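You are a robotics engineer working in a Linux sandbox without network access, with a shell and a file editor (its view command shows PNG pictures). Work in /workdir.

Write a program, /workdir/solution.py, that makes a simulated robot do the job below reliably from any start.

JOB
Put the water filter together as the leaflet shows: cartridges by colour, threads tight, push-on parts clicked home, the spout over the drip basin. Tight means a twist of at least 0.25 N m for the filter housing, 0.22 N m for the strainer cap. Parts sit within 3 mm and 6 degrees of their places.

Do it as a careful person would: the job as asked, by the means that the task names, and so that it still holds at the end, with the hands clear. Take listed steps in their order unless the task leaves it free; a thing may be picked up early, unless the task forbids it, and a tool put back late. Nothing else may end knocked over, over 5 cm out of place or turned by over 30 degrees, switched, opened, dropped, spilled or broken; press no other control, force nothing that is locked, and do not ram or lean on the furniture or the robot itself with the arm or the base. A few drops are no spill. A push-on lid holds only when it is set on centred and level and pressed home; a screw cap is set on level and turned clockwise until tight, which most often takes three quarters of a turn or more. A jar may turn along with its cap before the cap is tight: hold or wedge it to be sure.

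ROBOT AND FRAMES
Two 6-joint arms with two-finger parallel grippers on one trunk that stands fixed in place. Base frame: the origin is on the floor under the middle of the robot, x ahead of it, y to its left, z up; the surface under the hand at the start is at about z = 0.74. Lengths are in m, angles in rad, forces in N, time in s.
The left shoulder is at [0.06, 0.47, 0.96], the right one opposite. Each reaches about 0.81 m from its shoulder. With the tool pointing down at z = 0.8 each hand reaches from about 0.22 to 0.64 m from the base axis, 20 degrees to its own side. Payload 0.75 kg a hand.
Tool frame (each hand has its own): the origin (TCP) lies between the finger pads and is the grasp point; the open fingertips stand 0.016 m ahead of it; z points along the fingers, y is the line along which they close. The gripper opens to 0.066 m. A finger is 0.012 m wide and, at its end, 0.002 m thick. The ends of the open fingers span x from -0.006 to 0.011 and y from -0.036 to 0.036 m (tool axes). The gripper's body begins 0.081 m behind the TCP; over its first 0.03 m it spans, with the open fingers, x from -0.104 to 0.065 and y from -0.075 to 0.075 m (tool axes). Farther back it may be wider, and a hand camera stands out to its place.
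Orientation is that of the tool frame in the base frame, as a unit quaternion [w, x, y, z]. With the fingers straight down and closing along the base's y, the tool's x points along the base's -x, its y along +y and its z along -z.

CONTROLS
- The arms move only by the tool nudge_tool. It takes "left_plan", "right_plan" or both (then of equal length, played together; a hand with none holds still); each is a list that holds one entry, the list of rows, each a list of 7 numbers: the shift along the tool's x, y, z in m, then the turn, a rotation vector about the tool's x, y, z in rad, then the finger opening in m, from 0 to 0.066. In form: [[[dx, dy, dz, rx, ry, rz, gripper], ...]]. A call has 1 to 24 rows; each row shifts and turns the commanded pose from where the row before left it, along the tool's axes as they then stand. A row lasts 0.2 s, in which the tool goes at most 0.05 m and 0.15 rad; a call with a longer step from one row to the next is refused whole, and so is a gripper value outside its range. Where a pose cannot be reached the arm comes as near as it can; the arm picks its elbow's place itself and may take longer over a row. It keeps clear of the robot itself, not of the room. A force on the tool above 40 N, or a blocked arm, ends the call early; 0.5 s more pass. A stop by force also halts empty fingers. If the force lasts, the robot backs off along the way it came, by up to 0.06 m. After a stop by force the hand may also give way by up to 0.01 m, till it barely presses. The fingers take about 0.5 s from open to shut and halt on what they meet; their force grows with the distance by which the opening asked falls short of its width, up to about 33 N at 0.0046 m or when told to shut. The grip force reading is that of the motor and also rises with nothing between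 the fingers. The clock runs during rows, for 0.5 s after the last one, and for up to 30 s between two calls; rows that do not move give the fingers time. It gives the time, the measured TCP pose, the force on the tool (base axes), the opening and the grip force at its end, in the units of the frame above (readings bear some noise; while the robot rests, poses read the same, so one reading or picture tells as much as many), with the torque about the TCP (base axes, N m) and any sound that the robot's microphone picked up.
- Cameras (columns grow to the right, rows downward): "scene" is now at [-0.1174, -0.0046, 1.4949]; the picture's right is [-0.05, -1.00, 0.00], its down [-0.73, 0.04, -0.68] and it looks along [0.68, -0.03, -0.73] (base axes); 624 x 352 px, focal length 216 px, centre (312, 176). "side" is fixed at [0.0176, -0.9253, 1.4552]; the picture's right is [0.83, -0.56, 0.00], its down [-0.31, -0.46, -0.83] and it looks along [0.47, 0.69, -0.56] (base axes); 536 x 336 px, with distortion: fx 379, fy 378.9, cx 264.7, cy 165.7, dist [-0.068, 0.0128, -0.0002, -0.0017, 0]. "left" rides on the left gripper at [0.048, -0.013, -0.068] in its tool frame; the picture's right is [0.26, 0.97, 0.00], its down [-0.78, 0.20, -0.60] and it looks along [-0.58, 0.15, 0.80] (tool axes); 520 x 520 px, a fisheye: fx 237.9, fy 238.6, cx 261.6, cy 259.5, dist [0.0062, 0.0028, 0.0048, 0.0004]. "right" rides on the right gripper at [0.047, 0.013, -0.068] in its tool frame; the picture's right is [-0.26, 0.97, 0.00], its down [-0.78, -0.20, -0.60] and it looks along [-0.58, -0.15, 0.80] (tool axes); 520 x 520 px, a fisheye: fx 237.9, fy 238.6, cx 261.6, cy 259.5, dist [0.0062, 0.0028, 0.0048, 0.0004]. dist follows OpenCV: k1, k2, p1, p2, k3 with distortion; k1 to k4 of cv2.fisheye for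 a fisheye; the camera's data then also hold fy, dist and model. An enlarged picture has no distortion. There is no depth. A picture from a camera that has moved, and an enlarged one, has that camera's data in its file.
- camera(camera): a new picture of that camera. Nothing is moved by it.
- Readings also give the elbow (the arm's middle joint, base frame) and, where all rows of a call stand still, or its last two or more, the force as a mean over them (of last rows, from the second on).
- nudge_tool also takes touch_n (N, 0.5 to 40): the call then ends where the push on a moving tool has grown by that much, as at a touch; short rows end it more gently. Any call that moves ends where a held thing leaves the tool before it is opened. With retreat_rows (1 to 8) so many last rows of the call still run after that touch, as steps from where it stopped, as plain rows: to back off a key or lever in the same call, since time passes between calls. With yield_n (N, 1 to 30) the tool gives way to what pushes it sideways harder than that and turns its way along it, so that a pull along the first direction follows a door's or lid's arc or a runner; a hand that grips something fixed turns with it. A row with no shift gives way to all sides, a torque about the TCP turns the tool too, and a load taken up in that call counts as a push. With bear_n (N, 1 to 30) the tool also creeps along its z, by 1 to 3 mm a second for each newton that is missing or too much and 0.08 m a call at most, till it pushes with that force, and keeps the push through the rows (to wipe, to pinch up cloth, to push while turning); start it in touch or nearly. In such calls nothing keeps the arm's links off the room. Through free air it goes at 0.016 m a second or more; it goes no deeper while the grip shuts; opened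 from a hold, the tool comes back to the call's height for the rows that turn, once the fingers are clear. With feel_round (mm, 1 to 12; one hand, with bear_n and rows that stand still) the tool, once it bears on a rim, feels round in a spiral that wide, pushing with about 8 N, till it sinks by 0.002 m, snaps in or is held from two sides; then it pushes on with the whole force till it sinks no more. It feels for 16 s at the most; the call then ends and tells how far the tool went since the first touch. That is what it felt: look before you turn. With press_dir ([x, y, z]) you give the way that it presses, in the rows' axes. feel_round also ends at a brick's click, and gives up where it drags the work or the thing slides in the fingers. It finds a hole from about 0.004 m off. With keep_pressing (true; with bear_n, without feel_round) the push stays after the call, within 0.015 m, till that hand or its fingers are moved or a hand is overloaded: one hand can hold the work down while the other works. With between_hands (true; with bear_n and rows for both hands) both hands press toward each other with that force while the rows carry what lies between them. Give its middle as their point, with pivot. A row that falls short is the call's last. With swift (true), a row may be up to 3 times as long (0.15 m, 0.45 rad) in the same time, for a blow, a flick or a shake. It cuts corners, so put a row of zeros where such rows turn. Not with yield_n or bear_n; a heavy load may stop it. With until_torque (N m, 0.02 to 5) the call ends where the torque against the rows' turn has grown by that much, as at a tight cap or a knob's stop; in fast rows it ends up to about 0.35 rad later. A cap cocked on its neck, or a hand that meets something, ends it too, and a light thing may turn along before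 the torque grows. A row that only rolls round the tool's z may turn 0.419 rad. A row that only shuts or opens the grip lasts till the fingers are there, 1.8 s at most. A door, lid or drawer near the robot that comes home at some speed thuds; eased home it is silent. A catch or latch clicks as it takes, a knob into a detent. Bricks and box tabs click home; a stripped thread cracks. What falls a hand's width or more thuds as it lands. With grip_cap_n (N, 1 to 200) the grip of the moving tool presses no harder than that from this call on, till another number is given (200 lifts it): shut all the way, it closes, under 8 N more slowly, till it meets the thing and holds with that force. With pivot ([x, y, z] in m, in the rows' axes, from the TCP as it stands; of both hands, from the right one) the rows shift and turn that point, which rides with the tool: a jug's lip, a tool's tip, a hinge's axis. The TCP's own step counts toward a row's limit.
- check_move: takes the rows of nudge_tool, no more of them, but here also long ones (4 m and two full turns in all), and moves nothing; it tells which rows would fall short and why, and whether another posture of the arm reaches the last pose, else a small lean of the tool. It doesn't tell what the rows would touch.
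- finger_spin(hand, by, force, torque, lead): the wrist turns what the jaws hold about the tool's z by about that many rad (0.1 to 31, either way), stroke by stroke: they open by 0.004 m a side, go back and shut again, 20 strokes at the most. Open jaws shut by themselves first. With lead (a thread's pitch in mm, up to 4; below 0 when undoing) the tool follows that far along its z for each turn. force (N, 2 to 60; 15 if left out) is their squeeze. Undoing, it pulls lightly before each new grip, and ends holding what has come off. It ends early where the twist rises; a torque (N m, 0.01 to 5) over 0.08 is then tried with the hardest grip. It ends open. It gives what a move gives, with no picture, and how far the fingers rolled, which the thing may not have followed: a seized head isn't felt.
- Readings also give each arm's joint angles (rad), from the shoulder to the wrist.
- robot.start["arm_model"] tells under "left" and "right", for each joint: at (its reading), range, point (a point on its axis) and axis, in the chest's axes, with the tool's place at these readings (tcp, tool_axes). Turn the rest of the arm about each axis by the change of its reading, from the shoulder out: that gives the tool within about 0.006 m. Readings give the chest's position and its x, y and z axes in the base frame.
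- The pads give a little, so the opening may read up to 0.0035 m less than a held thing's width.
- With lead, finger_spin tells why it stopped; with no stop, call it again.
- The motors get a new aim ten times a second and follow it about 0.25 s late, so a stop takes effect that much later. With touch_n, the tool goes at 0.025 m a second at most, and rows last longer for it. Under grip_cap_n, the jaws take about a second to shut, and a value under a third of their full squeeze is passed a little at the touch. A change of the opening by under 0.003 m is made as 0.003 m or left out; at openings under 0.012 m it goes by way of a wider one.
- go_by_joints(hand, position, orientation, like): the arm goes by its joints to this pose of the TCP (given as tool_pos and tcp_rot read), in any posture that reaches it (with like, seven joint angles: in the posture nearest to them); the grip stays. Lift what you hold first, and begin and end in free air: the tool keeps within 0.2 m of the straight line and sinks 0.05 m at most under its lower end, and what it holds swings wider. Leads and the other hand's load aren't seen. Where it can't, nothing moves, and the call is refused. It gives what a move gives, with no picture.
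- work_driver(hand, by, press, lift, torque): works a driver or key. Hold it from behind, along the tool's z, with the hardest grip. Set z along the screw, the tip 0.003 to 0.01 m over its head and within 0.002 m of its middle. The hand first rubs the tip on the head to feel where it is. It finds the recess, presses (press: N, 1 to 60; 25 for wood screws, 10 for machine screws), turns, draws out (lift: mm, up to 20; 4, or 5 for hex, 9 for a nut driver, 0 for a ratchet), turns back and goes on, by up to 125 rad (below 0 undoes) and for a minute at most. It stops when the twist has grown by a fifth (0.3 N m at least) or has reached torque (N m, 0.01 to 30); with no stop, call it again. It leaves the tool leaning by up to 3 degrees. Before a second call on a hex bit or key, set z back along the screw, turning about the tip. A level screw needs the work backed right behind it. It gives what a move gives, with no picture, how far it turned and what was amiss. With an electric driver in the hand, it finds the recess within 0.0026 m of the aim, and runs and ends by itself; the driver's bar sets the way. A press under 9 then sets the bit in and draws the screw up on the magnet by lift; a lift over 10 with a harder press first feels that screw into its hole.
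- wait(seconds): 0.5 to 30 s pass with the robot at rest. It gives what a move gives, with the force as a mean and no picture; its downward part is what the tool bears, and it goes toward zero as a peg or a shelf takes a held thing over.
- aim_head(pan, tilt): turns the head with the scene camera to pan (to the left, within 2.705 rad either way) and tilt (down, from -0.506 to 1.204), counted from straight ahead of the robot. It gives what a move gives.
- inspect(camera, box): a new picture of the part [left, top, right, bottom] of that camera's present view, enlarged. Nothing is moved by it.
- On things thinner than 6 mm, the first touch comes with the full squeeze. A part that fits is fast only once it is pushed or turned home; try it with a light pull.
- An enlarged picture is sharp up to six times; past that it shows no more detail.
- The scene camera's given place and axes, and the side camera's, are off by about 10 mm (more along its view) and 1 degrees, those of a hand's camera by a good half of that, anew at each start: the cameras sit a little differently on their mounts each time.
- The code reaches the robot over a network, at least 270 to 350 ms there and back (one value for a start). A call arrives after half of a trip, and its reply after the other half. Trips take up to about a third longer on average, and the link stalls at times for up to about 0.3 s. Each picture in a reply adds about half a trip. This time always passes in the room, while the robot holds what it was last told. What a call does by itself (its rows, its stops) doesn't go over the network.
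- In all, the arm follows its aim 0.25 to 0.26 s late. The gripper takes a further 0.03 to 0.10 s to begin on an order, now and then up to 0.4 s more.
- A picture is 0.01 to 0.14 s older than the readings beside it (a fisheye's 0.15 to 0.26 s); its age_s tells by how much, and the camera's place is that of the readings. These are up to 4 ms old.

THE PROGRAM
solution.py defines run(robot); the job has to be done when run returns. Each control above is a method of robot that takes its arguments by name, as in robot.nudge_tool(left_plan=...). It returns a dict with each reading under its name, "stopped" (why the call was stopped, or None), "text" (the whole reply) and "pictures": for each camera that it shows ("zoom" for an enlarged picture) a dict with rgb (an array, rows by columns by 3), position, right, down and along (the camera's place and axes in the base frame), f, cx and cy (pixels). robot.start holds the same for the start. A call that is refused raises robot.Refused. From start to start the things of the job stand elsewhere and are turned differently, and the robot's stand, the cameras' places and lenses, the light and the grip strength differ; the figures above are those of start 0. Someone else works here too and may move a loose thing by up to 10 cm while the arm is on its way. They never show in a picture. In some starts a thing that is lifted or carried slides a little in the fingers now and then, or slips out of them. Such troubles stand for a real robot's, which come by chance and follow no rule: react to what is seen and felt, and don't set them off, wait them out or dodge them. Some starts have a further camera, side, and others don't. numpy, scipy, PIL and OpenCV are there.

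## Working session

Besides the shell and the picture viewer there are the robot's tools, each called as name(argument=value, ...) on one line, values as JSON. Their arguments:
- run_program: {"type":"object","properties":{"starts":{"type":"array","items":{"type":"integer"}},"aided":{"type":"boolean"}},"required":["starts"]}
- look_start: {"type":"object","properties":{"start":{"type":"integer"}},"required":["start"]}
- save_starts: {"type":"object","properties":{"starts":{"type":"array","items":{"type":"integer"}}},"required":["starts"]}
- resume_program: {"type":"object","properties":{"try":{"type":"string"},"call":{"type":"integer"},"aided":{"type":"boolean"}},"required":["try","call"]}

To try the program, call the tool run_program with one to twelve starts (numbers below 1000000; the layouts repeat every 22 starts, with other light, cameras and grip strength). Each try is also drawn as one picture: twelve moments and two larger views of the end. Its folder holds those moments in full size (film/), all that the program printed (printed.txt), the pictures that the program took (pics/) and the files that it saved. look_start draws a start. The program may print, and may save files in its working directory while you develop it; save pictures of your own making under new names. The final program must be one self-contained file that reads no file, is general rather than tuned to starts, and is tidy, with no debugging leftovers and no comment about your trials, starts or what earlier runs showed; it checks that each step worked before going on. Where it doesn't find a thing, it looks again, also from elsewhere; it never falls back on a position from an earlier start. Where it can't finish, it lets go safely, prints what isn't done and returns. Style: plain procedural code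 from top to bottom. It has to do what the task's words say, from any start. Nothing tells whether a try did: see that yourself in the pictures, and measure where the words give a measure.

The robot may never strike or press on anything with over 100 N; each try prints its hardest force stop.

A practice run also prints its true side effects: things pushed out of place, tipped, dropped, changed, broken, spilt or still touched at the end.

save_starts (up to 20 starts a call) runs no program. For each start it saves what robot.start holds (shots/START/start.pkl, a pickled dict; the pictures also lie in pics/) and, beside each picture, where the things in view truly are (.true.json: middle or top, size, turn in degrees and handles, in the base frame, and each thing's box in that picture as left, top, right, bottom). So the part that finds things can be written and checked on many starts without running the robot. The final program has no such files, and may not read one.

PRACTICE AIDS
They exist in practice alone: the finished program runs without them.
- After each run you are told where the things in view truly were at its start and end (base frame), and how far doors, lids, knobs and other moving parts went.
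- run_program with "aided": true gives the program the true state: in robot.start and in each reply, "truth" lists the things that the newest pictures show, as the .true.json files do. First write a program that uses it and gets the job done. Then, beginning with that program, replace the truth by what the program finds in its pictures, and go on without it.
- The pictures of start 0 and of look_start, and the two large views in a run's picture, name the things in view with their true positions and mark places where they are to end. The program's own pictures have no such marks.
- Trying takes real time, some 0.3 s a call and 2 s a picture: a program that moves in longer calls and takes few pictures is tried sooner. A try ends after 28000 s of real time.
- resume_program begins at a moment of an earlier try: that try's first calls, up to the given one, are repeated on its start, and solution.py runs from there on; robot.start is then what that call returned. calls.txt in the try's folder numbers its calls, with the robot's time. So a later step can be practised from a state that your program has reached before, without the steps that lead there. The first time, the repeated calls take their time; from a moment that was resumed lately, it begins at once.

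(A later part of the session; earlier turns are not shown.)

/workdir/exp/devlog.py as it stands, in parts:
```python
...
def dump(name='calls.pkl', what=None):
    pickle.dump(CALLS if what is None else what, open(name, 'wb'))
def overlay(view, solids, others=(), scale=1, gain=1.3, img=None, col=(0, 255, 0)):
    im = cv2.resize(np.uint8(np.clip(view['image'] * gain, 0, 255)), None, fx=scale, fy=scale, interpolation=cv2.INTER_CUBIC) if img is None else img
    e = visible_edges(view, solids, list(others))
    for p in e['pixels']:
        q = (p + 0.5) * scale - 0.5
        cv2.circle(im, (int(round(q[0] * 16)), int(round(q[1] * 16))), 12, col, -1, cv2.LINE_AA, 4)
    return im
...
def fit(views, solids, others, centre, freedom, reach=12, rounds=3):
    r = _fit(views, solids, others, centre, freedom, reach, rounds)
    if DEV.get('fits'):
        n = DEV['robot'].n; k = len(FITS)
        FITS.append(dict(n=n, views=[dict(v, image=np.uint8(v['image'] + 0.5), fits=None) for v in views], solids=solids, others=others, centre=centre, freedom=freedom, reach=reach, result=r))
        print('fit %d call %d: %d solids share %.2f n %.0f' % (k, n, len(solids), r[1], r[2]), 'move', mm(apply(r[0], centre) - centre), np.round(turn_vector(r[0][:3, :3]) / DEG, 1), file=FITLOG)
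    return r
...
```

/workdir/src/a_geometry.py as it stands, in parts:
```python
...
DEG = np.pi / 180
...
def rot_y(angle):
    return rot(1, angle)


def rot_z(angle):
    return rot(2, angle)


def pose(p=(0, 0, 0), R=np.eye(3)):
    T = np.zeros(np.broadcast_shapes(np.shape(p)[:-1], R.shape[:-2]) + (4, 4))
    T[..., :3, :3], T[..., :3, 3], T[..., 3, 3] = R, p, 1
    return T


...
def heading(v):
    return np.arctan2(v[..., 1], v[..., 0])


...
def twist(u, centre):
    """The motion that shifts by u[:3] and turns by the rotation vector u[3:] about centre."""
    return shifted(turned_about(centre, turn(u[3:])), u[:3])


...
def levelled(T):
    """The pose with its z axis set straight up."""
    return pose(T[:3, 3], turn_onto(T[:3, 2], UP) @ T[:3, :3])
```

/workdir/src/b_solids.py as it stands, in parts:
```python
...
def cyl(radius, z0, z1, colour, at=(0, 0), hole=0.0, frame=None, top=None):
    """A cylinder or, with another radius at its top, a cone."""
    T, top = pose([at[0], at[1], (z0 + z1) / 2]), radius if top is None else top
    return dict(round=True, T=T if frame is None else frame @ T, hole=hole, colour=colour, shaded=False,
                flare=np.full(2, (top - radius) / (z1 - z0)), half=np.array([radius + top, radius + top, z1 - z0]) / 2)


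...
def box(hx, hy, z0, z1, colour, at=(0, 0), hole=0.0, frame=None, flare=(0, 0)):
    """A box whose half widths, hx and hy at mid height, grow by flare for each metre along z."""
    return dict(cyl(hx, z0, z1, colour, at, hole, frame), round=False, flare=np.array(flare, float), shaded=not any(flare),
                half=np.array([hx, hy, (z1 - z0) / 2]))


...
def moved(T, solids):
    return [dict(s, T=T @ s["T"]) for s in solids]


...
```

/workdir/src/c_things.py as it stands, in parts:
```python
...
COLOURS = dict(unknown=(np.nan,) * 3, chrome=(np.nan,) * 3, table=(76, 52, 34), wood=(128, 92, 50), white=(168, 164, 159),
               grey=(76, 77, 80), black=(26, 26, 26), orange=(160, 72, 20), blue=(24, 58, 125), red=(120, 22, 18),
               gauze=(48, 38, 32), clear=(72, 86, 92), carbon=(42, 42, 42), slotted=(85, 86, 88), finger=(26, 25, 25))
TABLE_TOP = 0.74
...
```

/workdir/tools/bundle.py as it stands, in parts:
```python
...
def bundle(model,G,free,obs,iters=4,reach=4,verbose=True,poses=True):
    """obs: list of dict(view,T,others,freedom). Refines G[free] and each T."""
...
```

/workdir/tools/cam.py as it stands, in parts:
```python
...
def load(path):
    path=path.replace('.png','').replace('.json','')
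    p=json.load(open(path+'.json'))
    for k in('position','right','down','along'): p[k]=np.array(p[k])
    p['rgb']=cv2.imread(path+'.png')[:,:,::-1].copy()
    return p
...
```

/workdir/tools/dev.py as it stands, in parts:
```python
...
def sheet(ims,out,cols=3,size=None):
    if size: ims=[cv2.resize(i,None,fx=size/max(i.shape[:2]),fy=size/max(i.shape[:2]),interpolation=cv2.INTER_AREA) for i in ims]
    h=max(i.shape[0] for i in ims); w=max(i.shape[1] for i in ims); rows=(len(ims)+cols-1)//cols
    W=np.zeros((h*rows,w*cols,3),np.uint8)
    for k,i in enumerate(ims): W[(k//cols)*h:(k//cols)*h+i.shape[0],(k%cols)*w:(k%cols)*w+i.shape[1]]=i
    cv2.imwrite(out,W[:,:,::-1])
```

View /workdir/view/a.png

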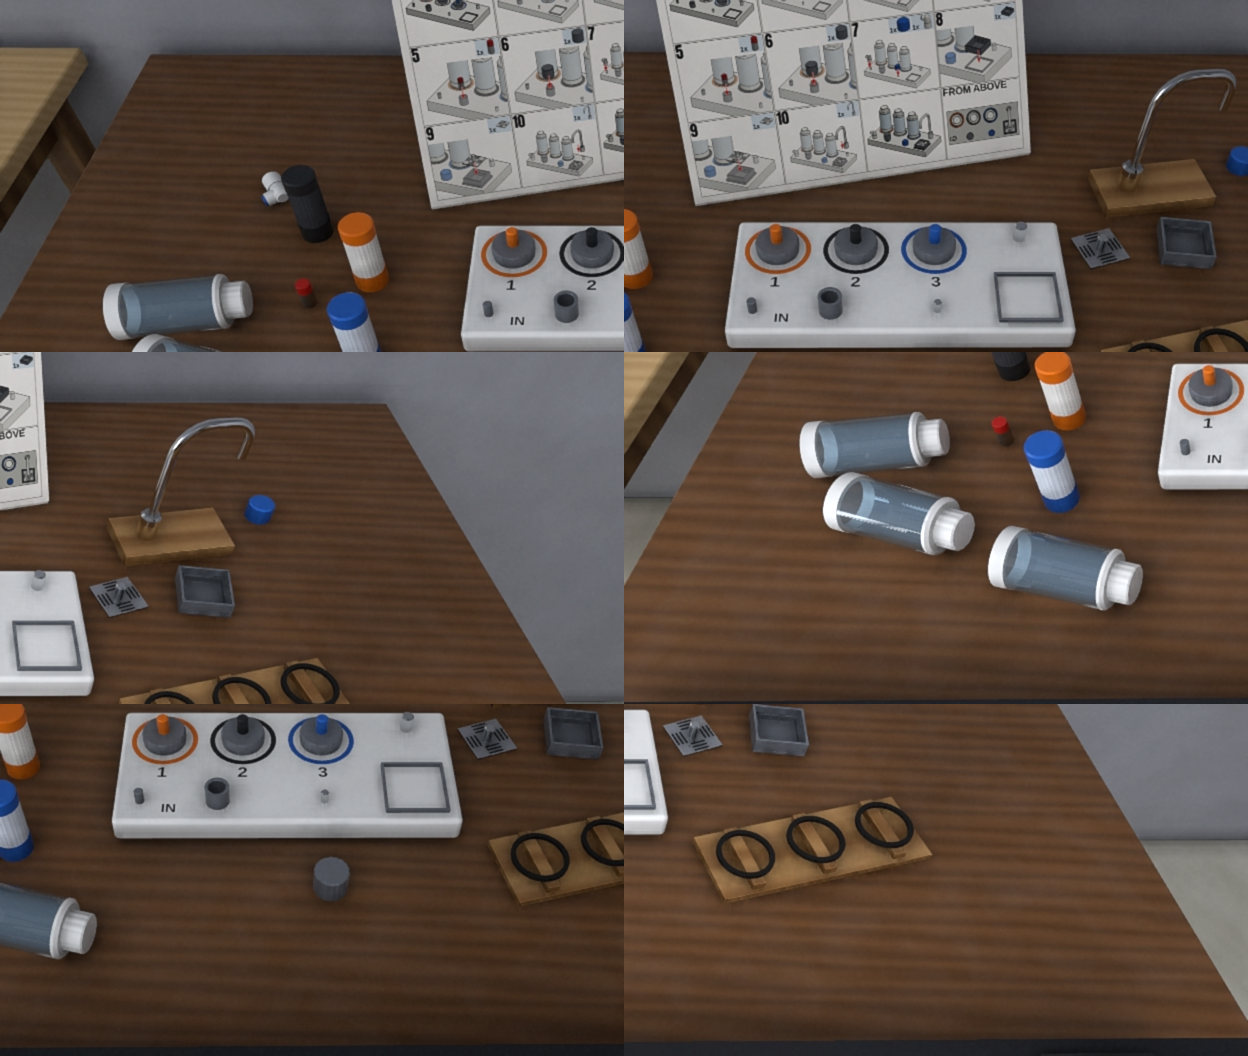

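```bash
cd /workdir; cat tools/spoutfit.py | head -60; for s in 0 3 8; do echo == $s; grep -n "9 solids" runs/016_start$s/fitlog.txt | awk '{print $2,$4,$8,$10}' | tr '\n' ';' | cut -c1-900; echo; done; python3 - <<'E'
exec(open('/workdir/tools/dev.py').read())
k=pickle.load(open('runs/009_start0/log.pkl','rb'))
for i,e in enumerate(k): print(i,e['tag'],list(e['pics']) if hasattr(e['pics'],'keys') else len(e['pics']))
E
```

```text
exec(open('/workdir/tools/bundle.py').read())
L=pickle.load(open('runs/009_start0/log.pkl','rb'))
TABLE=[box(0.5,0.9,0.60,0.73,'table',(0.35,-0.05))]
def tube(points,r):
    P=np.array([[x,0,z] for x,z in points])
    return [cyl(r,0,np.linalg.norm(b-a),'chrome',frame=pose(a,turn_onto(UP,b-a+[1e-9,0,0]))) for a,b in zip(P,P[1:])]
def spoutm(g):
    t=g['top']; l=g['l']
    return [cyl(g['rs'],0,g['hs'],'chrome')]+tube([(0,g['hs']),(0,g['a']),(g['b'],g['c']),(g['d'],t),(g['e'],t),(g['f'],g['g']),(l,g['h']),(l,g['end'])],g['r'])
def blockm(g): return [box(g['bx'],g['by'],-0.012,0,'wood',(g['bc'],0))]
G=dict(rs=0.0125,hs=0.028,a=0.125,b=0.009,c=0.147,d=0.03,top=0.157,e=0.068,f=0.081,g=0.151,h=0.138,l=0.0865,end=0.113,r=0.005,bx=0.062,by=0.03,bc=0.04)
views=[make_view(L[i]['pics']['zoom']) for i in (6,7)]
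TB=[];TS=[]
for v in views:
    best=None; R=v['T'][:3,:3]
    for dx in(-0.015,0,0.015):
      for dy in (-0.015,0,0.015):
        T0=shifted(pose([0.672,-0.362,0.752],rot_z(-92*DEG)),R@[dx,dy,0])
        M,sh,n,_=fit([v],moved(T0,blockm(G)+spoutm(G)),TABLE,T0[:3,3],free_motions(0.006,0.03),reach=40,rounds=4)
        if best is None or sh*n>best[0]: best=(sh*n,M@T0,sh)
    TB.append(best[1]); print(best[2])
obs=[dict(view=v,T=T,others=TABLE,freedom=free_motions(0.01,0.03)) for v,T in zip(views,TB)]
bundle(lambda g:blockm(g)+spoutm(g)[:1],G,['bx','by','bc','hs'],obs,iters=5,reach=24)
others=TABLE+moved(obs[0]['T'],blockm(G))
M,sh,n,_=fit([views[0]],moved(obs[0]['T'],spoutm(G)),others,obs[0]['T'][:3,3],np.diag([.001,.001,.001,.05,.05,.05]),reach=24,rounds=4)
o2=[dict(view=views[0],T=M@obs[0]['T'],others=others,freedom=np.diag([.001,.001,.0002,.02,.02,.02]))]
bundle(spoutm,G,['a','b','c','d','e','f','g','h','end','r'],o2,iters=6,reach=10)
print(difference(o2[0]['T'],obs[0]['T']))
ims=[overlay(views[0],moved(obs[0]['T'],blockm(G))+moved(o2[0]['T'],spoutm(G)),TABLE,scale=1.46)[::-1,::-1],overlay(views[1],moved(obs[1]['T'],blockm(G)+spoutm(G)),TABLE,scale=1.46)[::-1,::-1]]
sheet(ims,'view/a.png',2)
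v=views[0]
px=lambda P:(759-np.array(P,float)+0.5)*520/760-0.5
corn=px([(187,496),(490,431),(516,553),(113,647),(120,692),(521,595),(243,546),(235,468)])
def res(u):
    x0,x1,by,h=u[6:]
    P=np.array([(x0,by,0),(x1,by,0),(x1,-by,0),(x0,-by,0),(x0,-by,-h),(x1,-by,-h),(0,0,0),(0,0,0.028)])
    T=twist(u[:6],TB[0][:3,3])@TB[0]
    return np.append((project(v,apply(T,P))-corn).ravel(),u[:6]/[.004,.004,.004,.05,.05,.05])
s=least_squares(res,[0,0,0,0,0,0,-0.03,0.11,0.04,0.012]); print(s.x,s.fun)
x0,x1,by,h=s.x[6:]; G.update(bx=(x1-x0)/2,bc=(x1+x0)/2,by=by); T=twist(s.x[:6],TB[0][:3,3])@TB[0]
obs=[dict(view=v,T=T,others=TABLE,freedom=free_motions(0.003,0.01))]
bundle(lambda g:blockm(g)+spoutm(g)[:1],G,['bx','by','bc','hs'],obs,iters=5,reach=6)
T=obs[0]['T']; others=TABLE+moved(T,blockm(G))
G.update(a=0.128,b=0.009,c=0.149,d=0.03,top=0.157,e=0.068,f=0.081,g=0.151,h=0.138,l=0.0865,end=0.113,r=0.005)
M,sh,n,_=fit([v],moved(T,spoutm(G)),others,T[:3,3],np.diag([.001,.001,.001,.05,.05,.05]),reach=24,rounds=4)
o2=[dict(view=v,T=M@T,others=others,freedom=np.diag([.001,.001,.0002,.02,.02,.02]))]
bundle(spoutm,G,['b','c','d','e','f','g','h','end'],o2,iters=6,reach=6)
print(difference(o2[0]['T'],T),T,G)
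ims=[overlay(v,moved(T,blockm(G))+moved(o2[0]['T'],spoutm(G)),TABLE,scale=2.4)[::-1,::-1]]
sheet(ims,'view/a.png',1)
== 0
65 240: 0.46 205;66 240: 0.47 325;67 247: 0.20 374;68 247: 0.34 375;70 250: 0.34 382;71 250: 0.42 388;73 253: 0.43 392;74 253: 0.44 409;77 275: 0.35 335;78 275: 0.47 324;79 275: 0.46 312;80 278: 0.38 208;81 278: 0.47 344;82 286: 0.43 383;83 286: 0.51 385;85 289: 0.53 394;86 289: 0.52 394;88 292: 0.52 394;89 292: 0.51 393;91 303: 0.49 395;92 303: 0.49 393;94 315: 0.50 393;95 315: 0.49 395;97 319: 0.51 393;98 319: 0.50 393;100 322: 0.51 393;101 322: 0.51 393;103 325: 0.51 392;104 325: 0.50 392;107 359: 0.09 323;108 359: 0.13 302;109 359: 0.11 280;110 367: 0.17 188;111 367: 0.15 438;112 375: 0.17 189;113 375: 0.14 434;

== 3
124 436: 0.46 202;125 436: 0.48 336;126 443: 0.17 285;127 443: 0.28 278;129 453: 0.17 286;130 453: 0.25 277;132 456: 0.16 284;133 456: 0.32 272;135 459: 0.33 272;136 459: 0.33 275;138 474: 0.32 271;139 474: 0.34 275;141 477: 0.33 270;142 477: 0.35 275;144 489: 0.31 269;145 489: 0.33 276;147 492: 0.33 268;148 492: 0.34 275;150 507: 0.32 268;151 507: 0.33 274;154 523: 0.21 289;155 523: 0.26 263;156 523: 0.25 258;157 532: 0.19 169;158 532: 0.17 416;159 542: 0.18 166;160 542: 0.18 410;

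== 8
50 207: 0.39 193;51 207: 0.41 307;52 214: 0.19 356;53 214: 0.27 351;55 217: 0.23 352;56 217: 0.39 359;58 220: 0.35 371;59 220: 0.39 374;62 238: 0.34 309;63 238: 0.44 280;64 238: 0.44 292;65 241: 0.40 198;66 241: 0.42 352;67 251: 0.36 356;68 251: 0.38 357;70 263: 0.38 356;71 263: 0.40 358;73 267: 0.37 357;74 267: 0.40 360;76 270: 0.36 357;77 270: 0.40 362;79 273: 0.39 356;80 273: 0.39 356;82 284: 0.38 357;83 284: 0.39 356;85 296: 0.38 357;86 296: 0.38 357;88 308: 0.35 351;89 308: 0.38 353;91 311: 0.40 349;92 311: 0.41 344;95 325: 0.37 305;96 325: 0.43 276;97 325: 0.29 307;100 339: 0.31 318;101 339: 0.41 300;102 339: 0.40 303;105 351: 0.35 297;106 351: 0.50 284;107 351: 0.50 281;108 354: 0.44 200;109 354: 0.44 344;110 362: 0.45 358;111 362: 0.46 359;113 395: 0.41 360;114 395: 0.44 357;116 408: 0.43 364;117 408: 0.45 372;119 423: 0.43 363;120 423: 0.44 371;122 427: 0.45 369;123 427: 0.47 37

0 hand ['zoom']
1 hand ['zoom']
2 hand ['zoom']
3 part ['zoom']
4 part ['zoom']
5 part ['zoom']
6 part ['zoom']
7 part ['zoom']
8 part ['zoom']
9 part ['zoom']
10 part ['zoom']
11 part ['zoom']
12 part ['zoom']
13 part ['zoom']
```

```bash
cd /workdir; python3 - <<'E'
exec(open('/workdir/tools/dev.py').read())
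ims=[]
L=pickle.load(open('runs/009_start0/log.pkl','rb'))
for i in (6,7): ims.append(np.uint8(np.clip(L[i]['pics']['zoom']['rgb']*1.3,0,255))[::-1,::-1])
for s,ks in ((0,[(66,0),(66,1),(89,1)]),(3,[(136,1)]),(8,[(51,0),(77,1),(96,1)])):
    F=pickle.load(open(f'runs/016_start{s}/fits.pkl','rb'))
    for k,v in ks: ims.append(np.uint8(np.clip(F[k]['views'][min(v,len(F[k]['views'])-1)]['image']*1.3,0,255))[::-1,::-1])
sheet(ims,'view/a.png',3)
E
```

```text
(no output)
```

View /workdir/view/a.png

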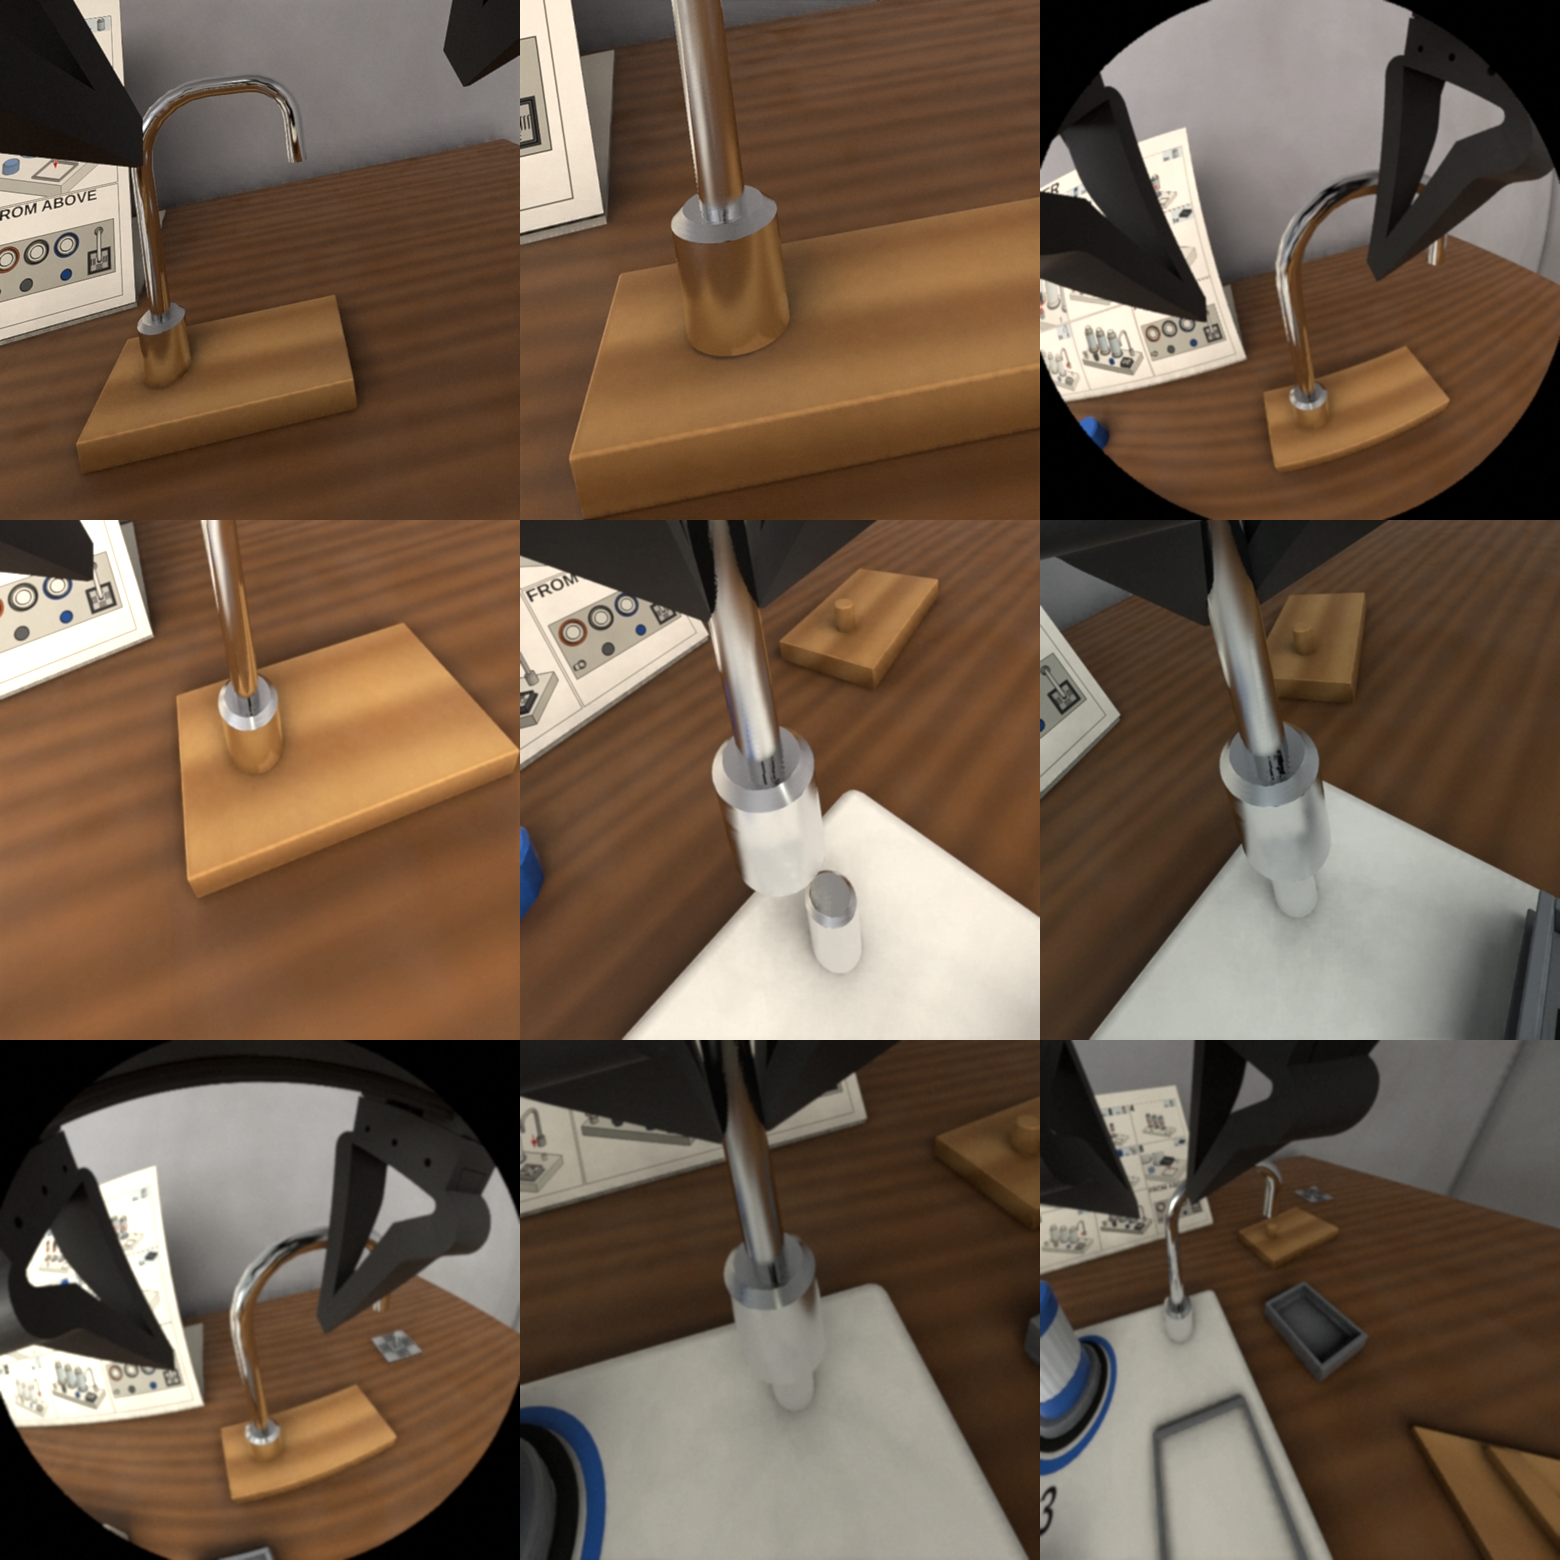

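```bash
cd /workdir; cat tools/bundle.py; cat exp/trace.py | head -70; python3 - <<'E'
exec(open('/workdir/tools/dev.py').read())
for s in (0,3,8):
    C=pickle.load(open(f'runs/016_start{s}/calls.pkl','rb'))
    print(s,[ (c['n'],round(c['reply']['right_finger_gap']*1e3,1)) for c in C if c['n'] in (250,289,322,459,492,220,270)  and 'right_finger_gap' in c['reply']])
E
```

```text
exec(open('/workdir/tools/dev.py').read())
def bundle(model,G,free,obs,iters=4,reach=4,verbose=True,poses=True):
    """obs: list of dict(view,T,others,freedom). Refines G[free] and each T."""
    for it in range(iters):
        H=np.zeros((len(free),)*2); b=np.zeros(len(free)); rms=[]
        for o in obs:
            v=o['view']; F=o.get('freedom',free_motions(0.01,0.05)); c=o['T'][:3,3]
            mk=lambda g: moved(o['T'],model(g,o) if model.__code__.co_argcount==2 else model(g))
            if len(F):
                M,o['share'],o['n'],_=fit([v],mk(G),o['others'],c,F,reach=4,rounds=1); o['T']=M@o['T']
            e=visible_edges(v,mk(G),o['others'])
            if len(e['id'])<5: continue
            wh,sc=edge_profiles(v,e,reach)
            k=np.argmax(sc*np.exp(-0.5*(wh/(reach/(1.5+it*0.5)))**2),1); i=np.arange(len(k)); r=wh[i,k]; w=e['weight']*sc[i,k]/(1+(r/(2.0/(1+it)))**2)*o.get('w',1)
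            eye=v['T'][:3,3]
            d=lambda P: np.sum((project(v,P)-e['pixels'])*e['normal'],1)
            Jg=np.stack([d(outline(mk({**G,n:G[n]+1e-5}),eye)[0][e['id']])/1e-5 for n in free],1)
            if len(F):
                Jp=np.stack([d(apply(twist(0.01*f,c),e['points']))/0.01 for f in F],1)
                A=np.linalg.inv(Jp.T@(Jp*w[:,None])+np.eye(len(F))); C=Jg.T@(Jp*w[:,None])
                H-=C@A@C.T; b-=C@A@(Jp.T@(w*r))
            H+=Jg.T@(Jg*w[:,None]); b+=Jg.T@(w*r); rms.append(np.sqrt(w@r**2/w.sum()))
        dg=np.linalg.solve(H+np.eye(len(free))*1e5,b)
        for n,x in zip(free,dg): G[n]+=x
        if verbose: print('rms',np.mean(rms),'max step mm',np.abs(dg).max()*1e3)
    if verbose: print({n:round(float(G[n]),5) for n in free})
    return G
# ---- development only: tracing of the steps
import traceback
def tru(kind, T):
    robot = DEV['robot']
    if not robot.truth or T is None: return ''
    c = [t for t in robot.truth if NAMES.get(t['name']) == kind]
    if not c: return 'true?'
    t = min(c, key=lambda t: np.linalg.norm(np.array(t['centre']) - T[:3, 3]))
    return 'true %d %d %d t%d y%d' % (*np.round(np.array(t['centre']) * 1e3), t['tilt'], t['yaw'])
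def fm(v, k=1e3): return '(' + ' '.join('%.1f' % x for x in np.ravel(v) * k) + ')'
def traced(name):
    def deco(after):
        f = globals()[name]
        def g(*a, **kw):
            t0 = time.process_time(); r = f(*a, **kw); DEV['dt'] = time.process_time() - t0
            try: line = after(r, *a, **kw)
            except Exception: line = traceback.format_exc()
            if line is not None: say('[%d %ds] %s %s' % (DEV['robot'].n, DEV['robot'].clock, name, line))
            return r
        globals()[name] = g
    return deco
def ori(hand, T): return '%d/%d' % (np.arccos(-T[2, 2]) / DEG, wrap(heading(T[:3, 2]) - heading(T[:3, 3] - shoulder(hand))) / DEG)
@traced('plan_grip')
def _(r, part): return part['kind'] + ' ' + fm(part['T'][:3, 3]) + (' NONE' if r is None else ' %s w%d %s via %s' % (r[0], r[2] * 1e3, ori(r[0], r[1]), None if r[3] is None else fm(r[3][:2, 3])))
@traced('locate')
def _(r, robot, hand, part): return None if r else 'FAILED'
@traced('take')
def _(r, robot, hand, part, at, width): return '%s gap %.1f %s' % (r, ARMS[hand]['gap'] * 1e3, tru(part['kind'], at))
_see_grip = see_grip
def see_grip(hand, views):
    g = ARMS[hand]['grip']; r = _see_grip(hand, views); d = difference(ARMS[hand]['grip'], g)
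    DEV['grip'] = '%s%s%s' % ('' if r else 'UNSEEN', fm(d[:3]), fm(d[3:], 1 / DEG) if np.linalg.norm(d[3:]) > 1.5 * DEG else '')
    if not r or np.linalg.norm(d[:3]) > 0.002 or np.linalg.norm(d[3:]) > 3 * DEG: say('   see_grip', DEV['grip'])
    return r
@traced('line_up')
def _(r, robot, hand, seat, height): return 'NONE' if r is None else '%s seen %s' % (ori(hand, tool(hand)), fm(r[:3, 3] - seat[:3, 3]))
_correct = correct
def correct(robot, hand, goal, point, within):
    r = _correct(robot, hand, goal, point, within)
    if 'lower' in DEV and r:
        e = difference(tool(hand) @ pose(point), goal @ pose(point)); DEV['lower'].append('%.0f:%.1f' % (height_over(hand, DEV['T']) * 1e3, np.hypot(*e[:2]) * 1e3))
    return r
_lower = lower
def lower(robot, hand, T, sink):
    DEV.update(lower=[], T=T); kind = ARMS[hand]['holds']['kind']; h = _lower(robot, hand, T, sink)
    say('[%d] lower' % robot.n, '%.1f of %.0f' % (h * 1e3, sink * 1e3), ' '.join(DEV.pop('lower')), 'Fz %.0f' % ARMS[hand]['wrench'][2], tru(kind, T)); return h
@traced('seated')
def _(r, robot, hand, part): return '%s %s %s' % (r, None if part['T'] is None else fm((part['T'] - seat_of(part))[:3, 3]) + ' turn %.1f' % (turn_left(part) / DEG), tru(part['kind'], seat_of(part)))
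@traced('widest_swing')
def _(r, part, angle): return 'NONE' if r is None else '%s w%d n%d %s..%s %.1fs' % (r[0], r[1] * 1e3, len(r[2]) - 1, ori(r[0], r[2][0]), ori(r[0], r[2][-1]), DEV['dt'])
@traced('pressing_pose')
def _(r, part): return 'NONE' if r is None else r[0] + ' ' + ori(r[0], r[1])
@traced('push')
def _(r, robot, hand, point, force):
    c = CALLS[-2]['reply']; return '%d F %s moved %s clicks %d' % (force, fm(c[hand + '_ft_force'], 1), fm(np.array(c[hand + '_tool_pos']) - CALLS[-3]['reply'][hand + '_tool_pos']), HEARD['clicks'])
@traced('screw_tight')
def _(r, robot, part):
    ms = [c['reply'][[k for k in c['kw'] if 'plan' in k][0][:-5] + '_torque'][2] for c in CALLS[DEV.get('screwed', 0):] if 'until_torque' in c['kw']]; DEV['screwed'] = len(CALLS)
    return '%s Mz %s %s' % (r, ' '.join('%d' % (m * 100) for m in ms), tru(part['kind'], seat_of(part)))
@traced('press_home')
def _(r, robot, part, clicks): return '%s %s' % (r, tru(part['kind'], seat_of(part)))
@traced('put_down')
def _(r, robot, hand, places): return None
@traced('mount_part')
def _(r, robot, part): checkpoint(robot, 'after ' + part['kind']); return '%s %s =====' % (part['kind'], r)
0 [(220, 10.5), (270, 10.0)]
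3 [(220, 10.5), (250, 10.5), (270, 10.5), (289, 27.3), (322, 65.9)]
8 [(289, 9.6), (322, 27.8), (459, 9.6), (492, 9.6)]
```

```bash
cd /workdir; cat > tools/spoutfit2.py <<'E'
exec(open('/workdir/tools/bundle.py').read())
COLOURS['steel']=(112,112,116)
def tube(points,r):
    P=np.array([[x,0,z] for x,z in points])
    return [cyl(r,0,np.linalg.norm(b-a),'chrome',frame=pose(a,rot_y(heading((b-a)[[2,0]])))) for a,b in zip(P,P[1:])]
def line(g):
    t,l=g['top'],g['l']
    a=np.linspace(0,np.pi/2,4)
    return [(0,g['hs'])]+[(g['r1']*(1-np.cos(x)),t-g['r1']*(1-np.sin(x))) for x in a]+[(l-g['r2']*(1-np.sin(x)),t-g['r2']*(1-np.cos(x))) for x in a]+[(l,g['end'])]
def spoutm(g):
    return [cyl(g['rs'],0,g['hs']-g['bv'],'chrome'),cyl(g['rs'],g['hs']-g['bv'],g['hs'],'steel',top=g['rt'])]+tube(line(g),g['r'])
def blockm(g): return [box(g['bx'],g['by'],0,g['bh'],'wood',(g['bc'],0))]
def unitm(g): return blockm(g)+moved(pose([g['ox'],0,g['bh']+0.0006],rot_y(g['lean'])),spoutm(g))
G=dict(rs=0.0125,hs=0.031,bv=0.0027,rt=0.0097,r1=0.031,r2=0.02,top=0.157,l=0.086,end=0.113,r=0.0054,bx=0.0687,by=0.0362,bc=0.033,bh=0.016,lean=0.05,ox=0.0)
held=[];onblock=[];seat=[]
for s,ks in ((0,[(66,'b'),(81,'s'),(79,'s'),(89,'h'),(74,'h')]),(3,[(125,'b'),(136,'h')]),(8,[(51,'b'),(77,'h'),(59,'h'),(96,'s'),(109,'s'),(66,'s')])):
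    F=pickle.load(open(f'runs/016_start{s}/fits.pkl','rb'))
    for k,w in ks:
        f=F[k]; T=f['result'][0]@f['solids'][0]['T']@pose([0,0,-0.014]); views=[dict(v,image=np.float32(v['image'])) for v in f['views']]
        others=[o for o in f['others'] if not (o['colour']=='wood' and o['half'][0]>0.06)]
        best=None
        if w=='b':
            T=pose([*T[:2,3],TABLE_TOP],levelled(T)[:3,:3])
            for a in (-6,0,6):
                T0=T@pose(R=rot_z(a*DEG)); M,sh,n,_=fit(views,moved(T0,unitm(G)),others,T[:3,3],np.diag([.004,.004,.003,.01,.01,.05]),24,4)
                if best is None or sh>best[0]: best=(sh,M@T0)
        else:
            for d in np.random.default_rng(0).normal(size=(6,6))*[.002,.002,.002,.02,.02,.06]:
                T0=twist(d,T[:3,3])@T; M,sh,n,_=fit(views,moved(T0,spoutm(G)),others,T[:3,3],np.diag([.003,.003,.003,.04,.04,.1]),24,4)
                if best is None or sh>best[0]: best=(sh,M@T0)
        print(s,k,w,'%.2f -> %.2f'%(f['result'][1],best[0]),np.round(best[1][:3,3]*1e3,1))
        for v in views: dict(b=onblock,h=held,s=seat)[w].append(dict(view=v,T=best[1],others=others,w=1,kind=w,freedom=np.diag([.002,.002,.001,.005,.005,.03]) if w=='b' else np.diag([.002,.002,.001 if w=='s' else .002,.03,.03,.1])))
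obs=onblock+held+seat
model=lambda g,o: unitm(g) if o['kind']=='b' else spoutm(g)
bundle(model,G,['hs','bv','rt','r1','r2','top','l','end','r','bx','by','bc','bh','lean'],obs,iters=6,reach=6)
print([round(o['share'],2) for o in obs]); print([np.round(o['T'][2,3]*1e3,1) for o in onblock+seat])
pickle.dump((G,obs),open('view/spoutobs.pkl','wb'))
sheet([overlay(o['view'],moved(o['T'],model(G,o)),o['others'],scale=1)[::-1,::-1] for o in [onblock[0],onblock[1],onblock[4],held[1],held[5],held[7],seat[0],seat[4],seat[5]]],'view/a.png',3)
E
python3 tools/spoutfit2.py
```

```text
0 66 b 0.47 -> 0.52 [ 668.1 -367.2  738.5]
0 81 s 0.47 -> 0.39 [ 568.4 -208.8  774.4]
0 79 s 0.46 -> 0.43 [ 566.9 -207.6  775.2]
0 89 h 0.51 -> 0.49 [ 567.5 -208.7  809.6]
0 74 h 0.44 -> 0.45 [ 564.1 -209.3  810.6]
3 125 b 0.48 -> 0.54 [ 692.6 -279.2  738.6]
3 136 h 0.33 -> 0.53 [ 573.9 -134.   813.1]
8 51 b 0.41 -> 0.47 [ 667.6 -321.   738.4]
8 77 h 0.40 -> 0.41 [ 570.2 -154.7  806.3]
8 59 h 0.39 -> 0.42 [ 567.  -156.5  814.9]
8 96 s 0.43 -> 0.42 [ 577.5 -155.7  769.3]
8 109 s 0.44 -> 0.43 [ 572.5 -152.4  773.9]
8 66 s 0.42 -> 0.41 [ 578.7 -154.2  772.6]
rms 1.0751303858676413 max step mm 1.341896636346184
rms 0.6961596041585553 max step mm 1.0424256661497358
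rms 0.546319205982046 max step mm 0.8089671194829199
rms 0.4635381441790764 max step mm 0.6370930015542277
rms 0.40881109735183635 max step mm 0.45184199560074795
rms 0.3683374289033635 max step mm 0.40347629107586147
{'hs': 0.03164, 'bv': 0.00254, 'rt': 0.01002, 'r1': 0.03101, 'r2': 0.01838, 'top': 0.15791, 'l': 0.08445, 'end': 0.11387, 'r': 0.00524, 'bx': 0.06896, 'by': 0.03594, 'bc': 0.03328, 'bh': 0.01455, 'lean': 0.0461}
[np.float64(0.5), np.float64(0.72), np.float64(0.53), np.float64(0.7), np.float64(0.46), np.float64(0.63), np.float64(0.4), np.float64(0.59), np.float64(0.37), np.float64(0.55), np.float64(0.51), np.float64(0.56), np.float64(0.37), np.float64(0.45), np.float64(0.36), np.float64(0.5), np.float64(0.36), np.float64(0.59), np.float64(0.34), np.float64(0.59), np.float64(0.43), np.float64(0.43), np.float64(0.47), np.float64(0.47), np.float64(0.43), np.float64(0.45)]
[np.float64(739.7), np.float64(739.9), np.float64(739.3), np.float64(739.7), np.float64(739.7), np.float64(739.6), np.float64(773.9), np.float64(777.4), np.float64(774.6), np.float64(775.8), np.float64(769.4), np.float64(769.3), np.float64(773.2), np.float64(774.8), np.float64(771.1), np.float64(773.7)]
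```

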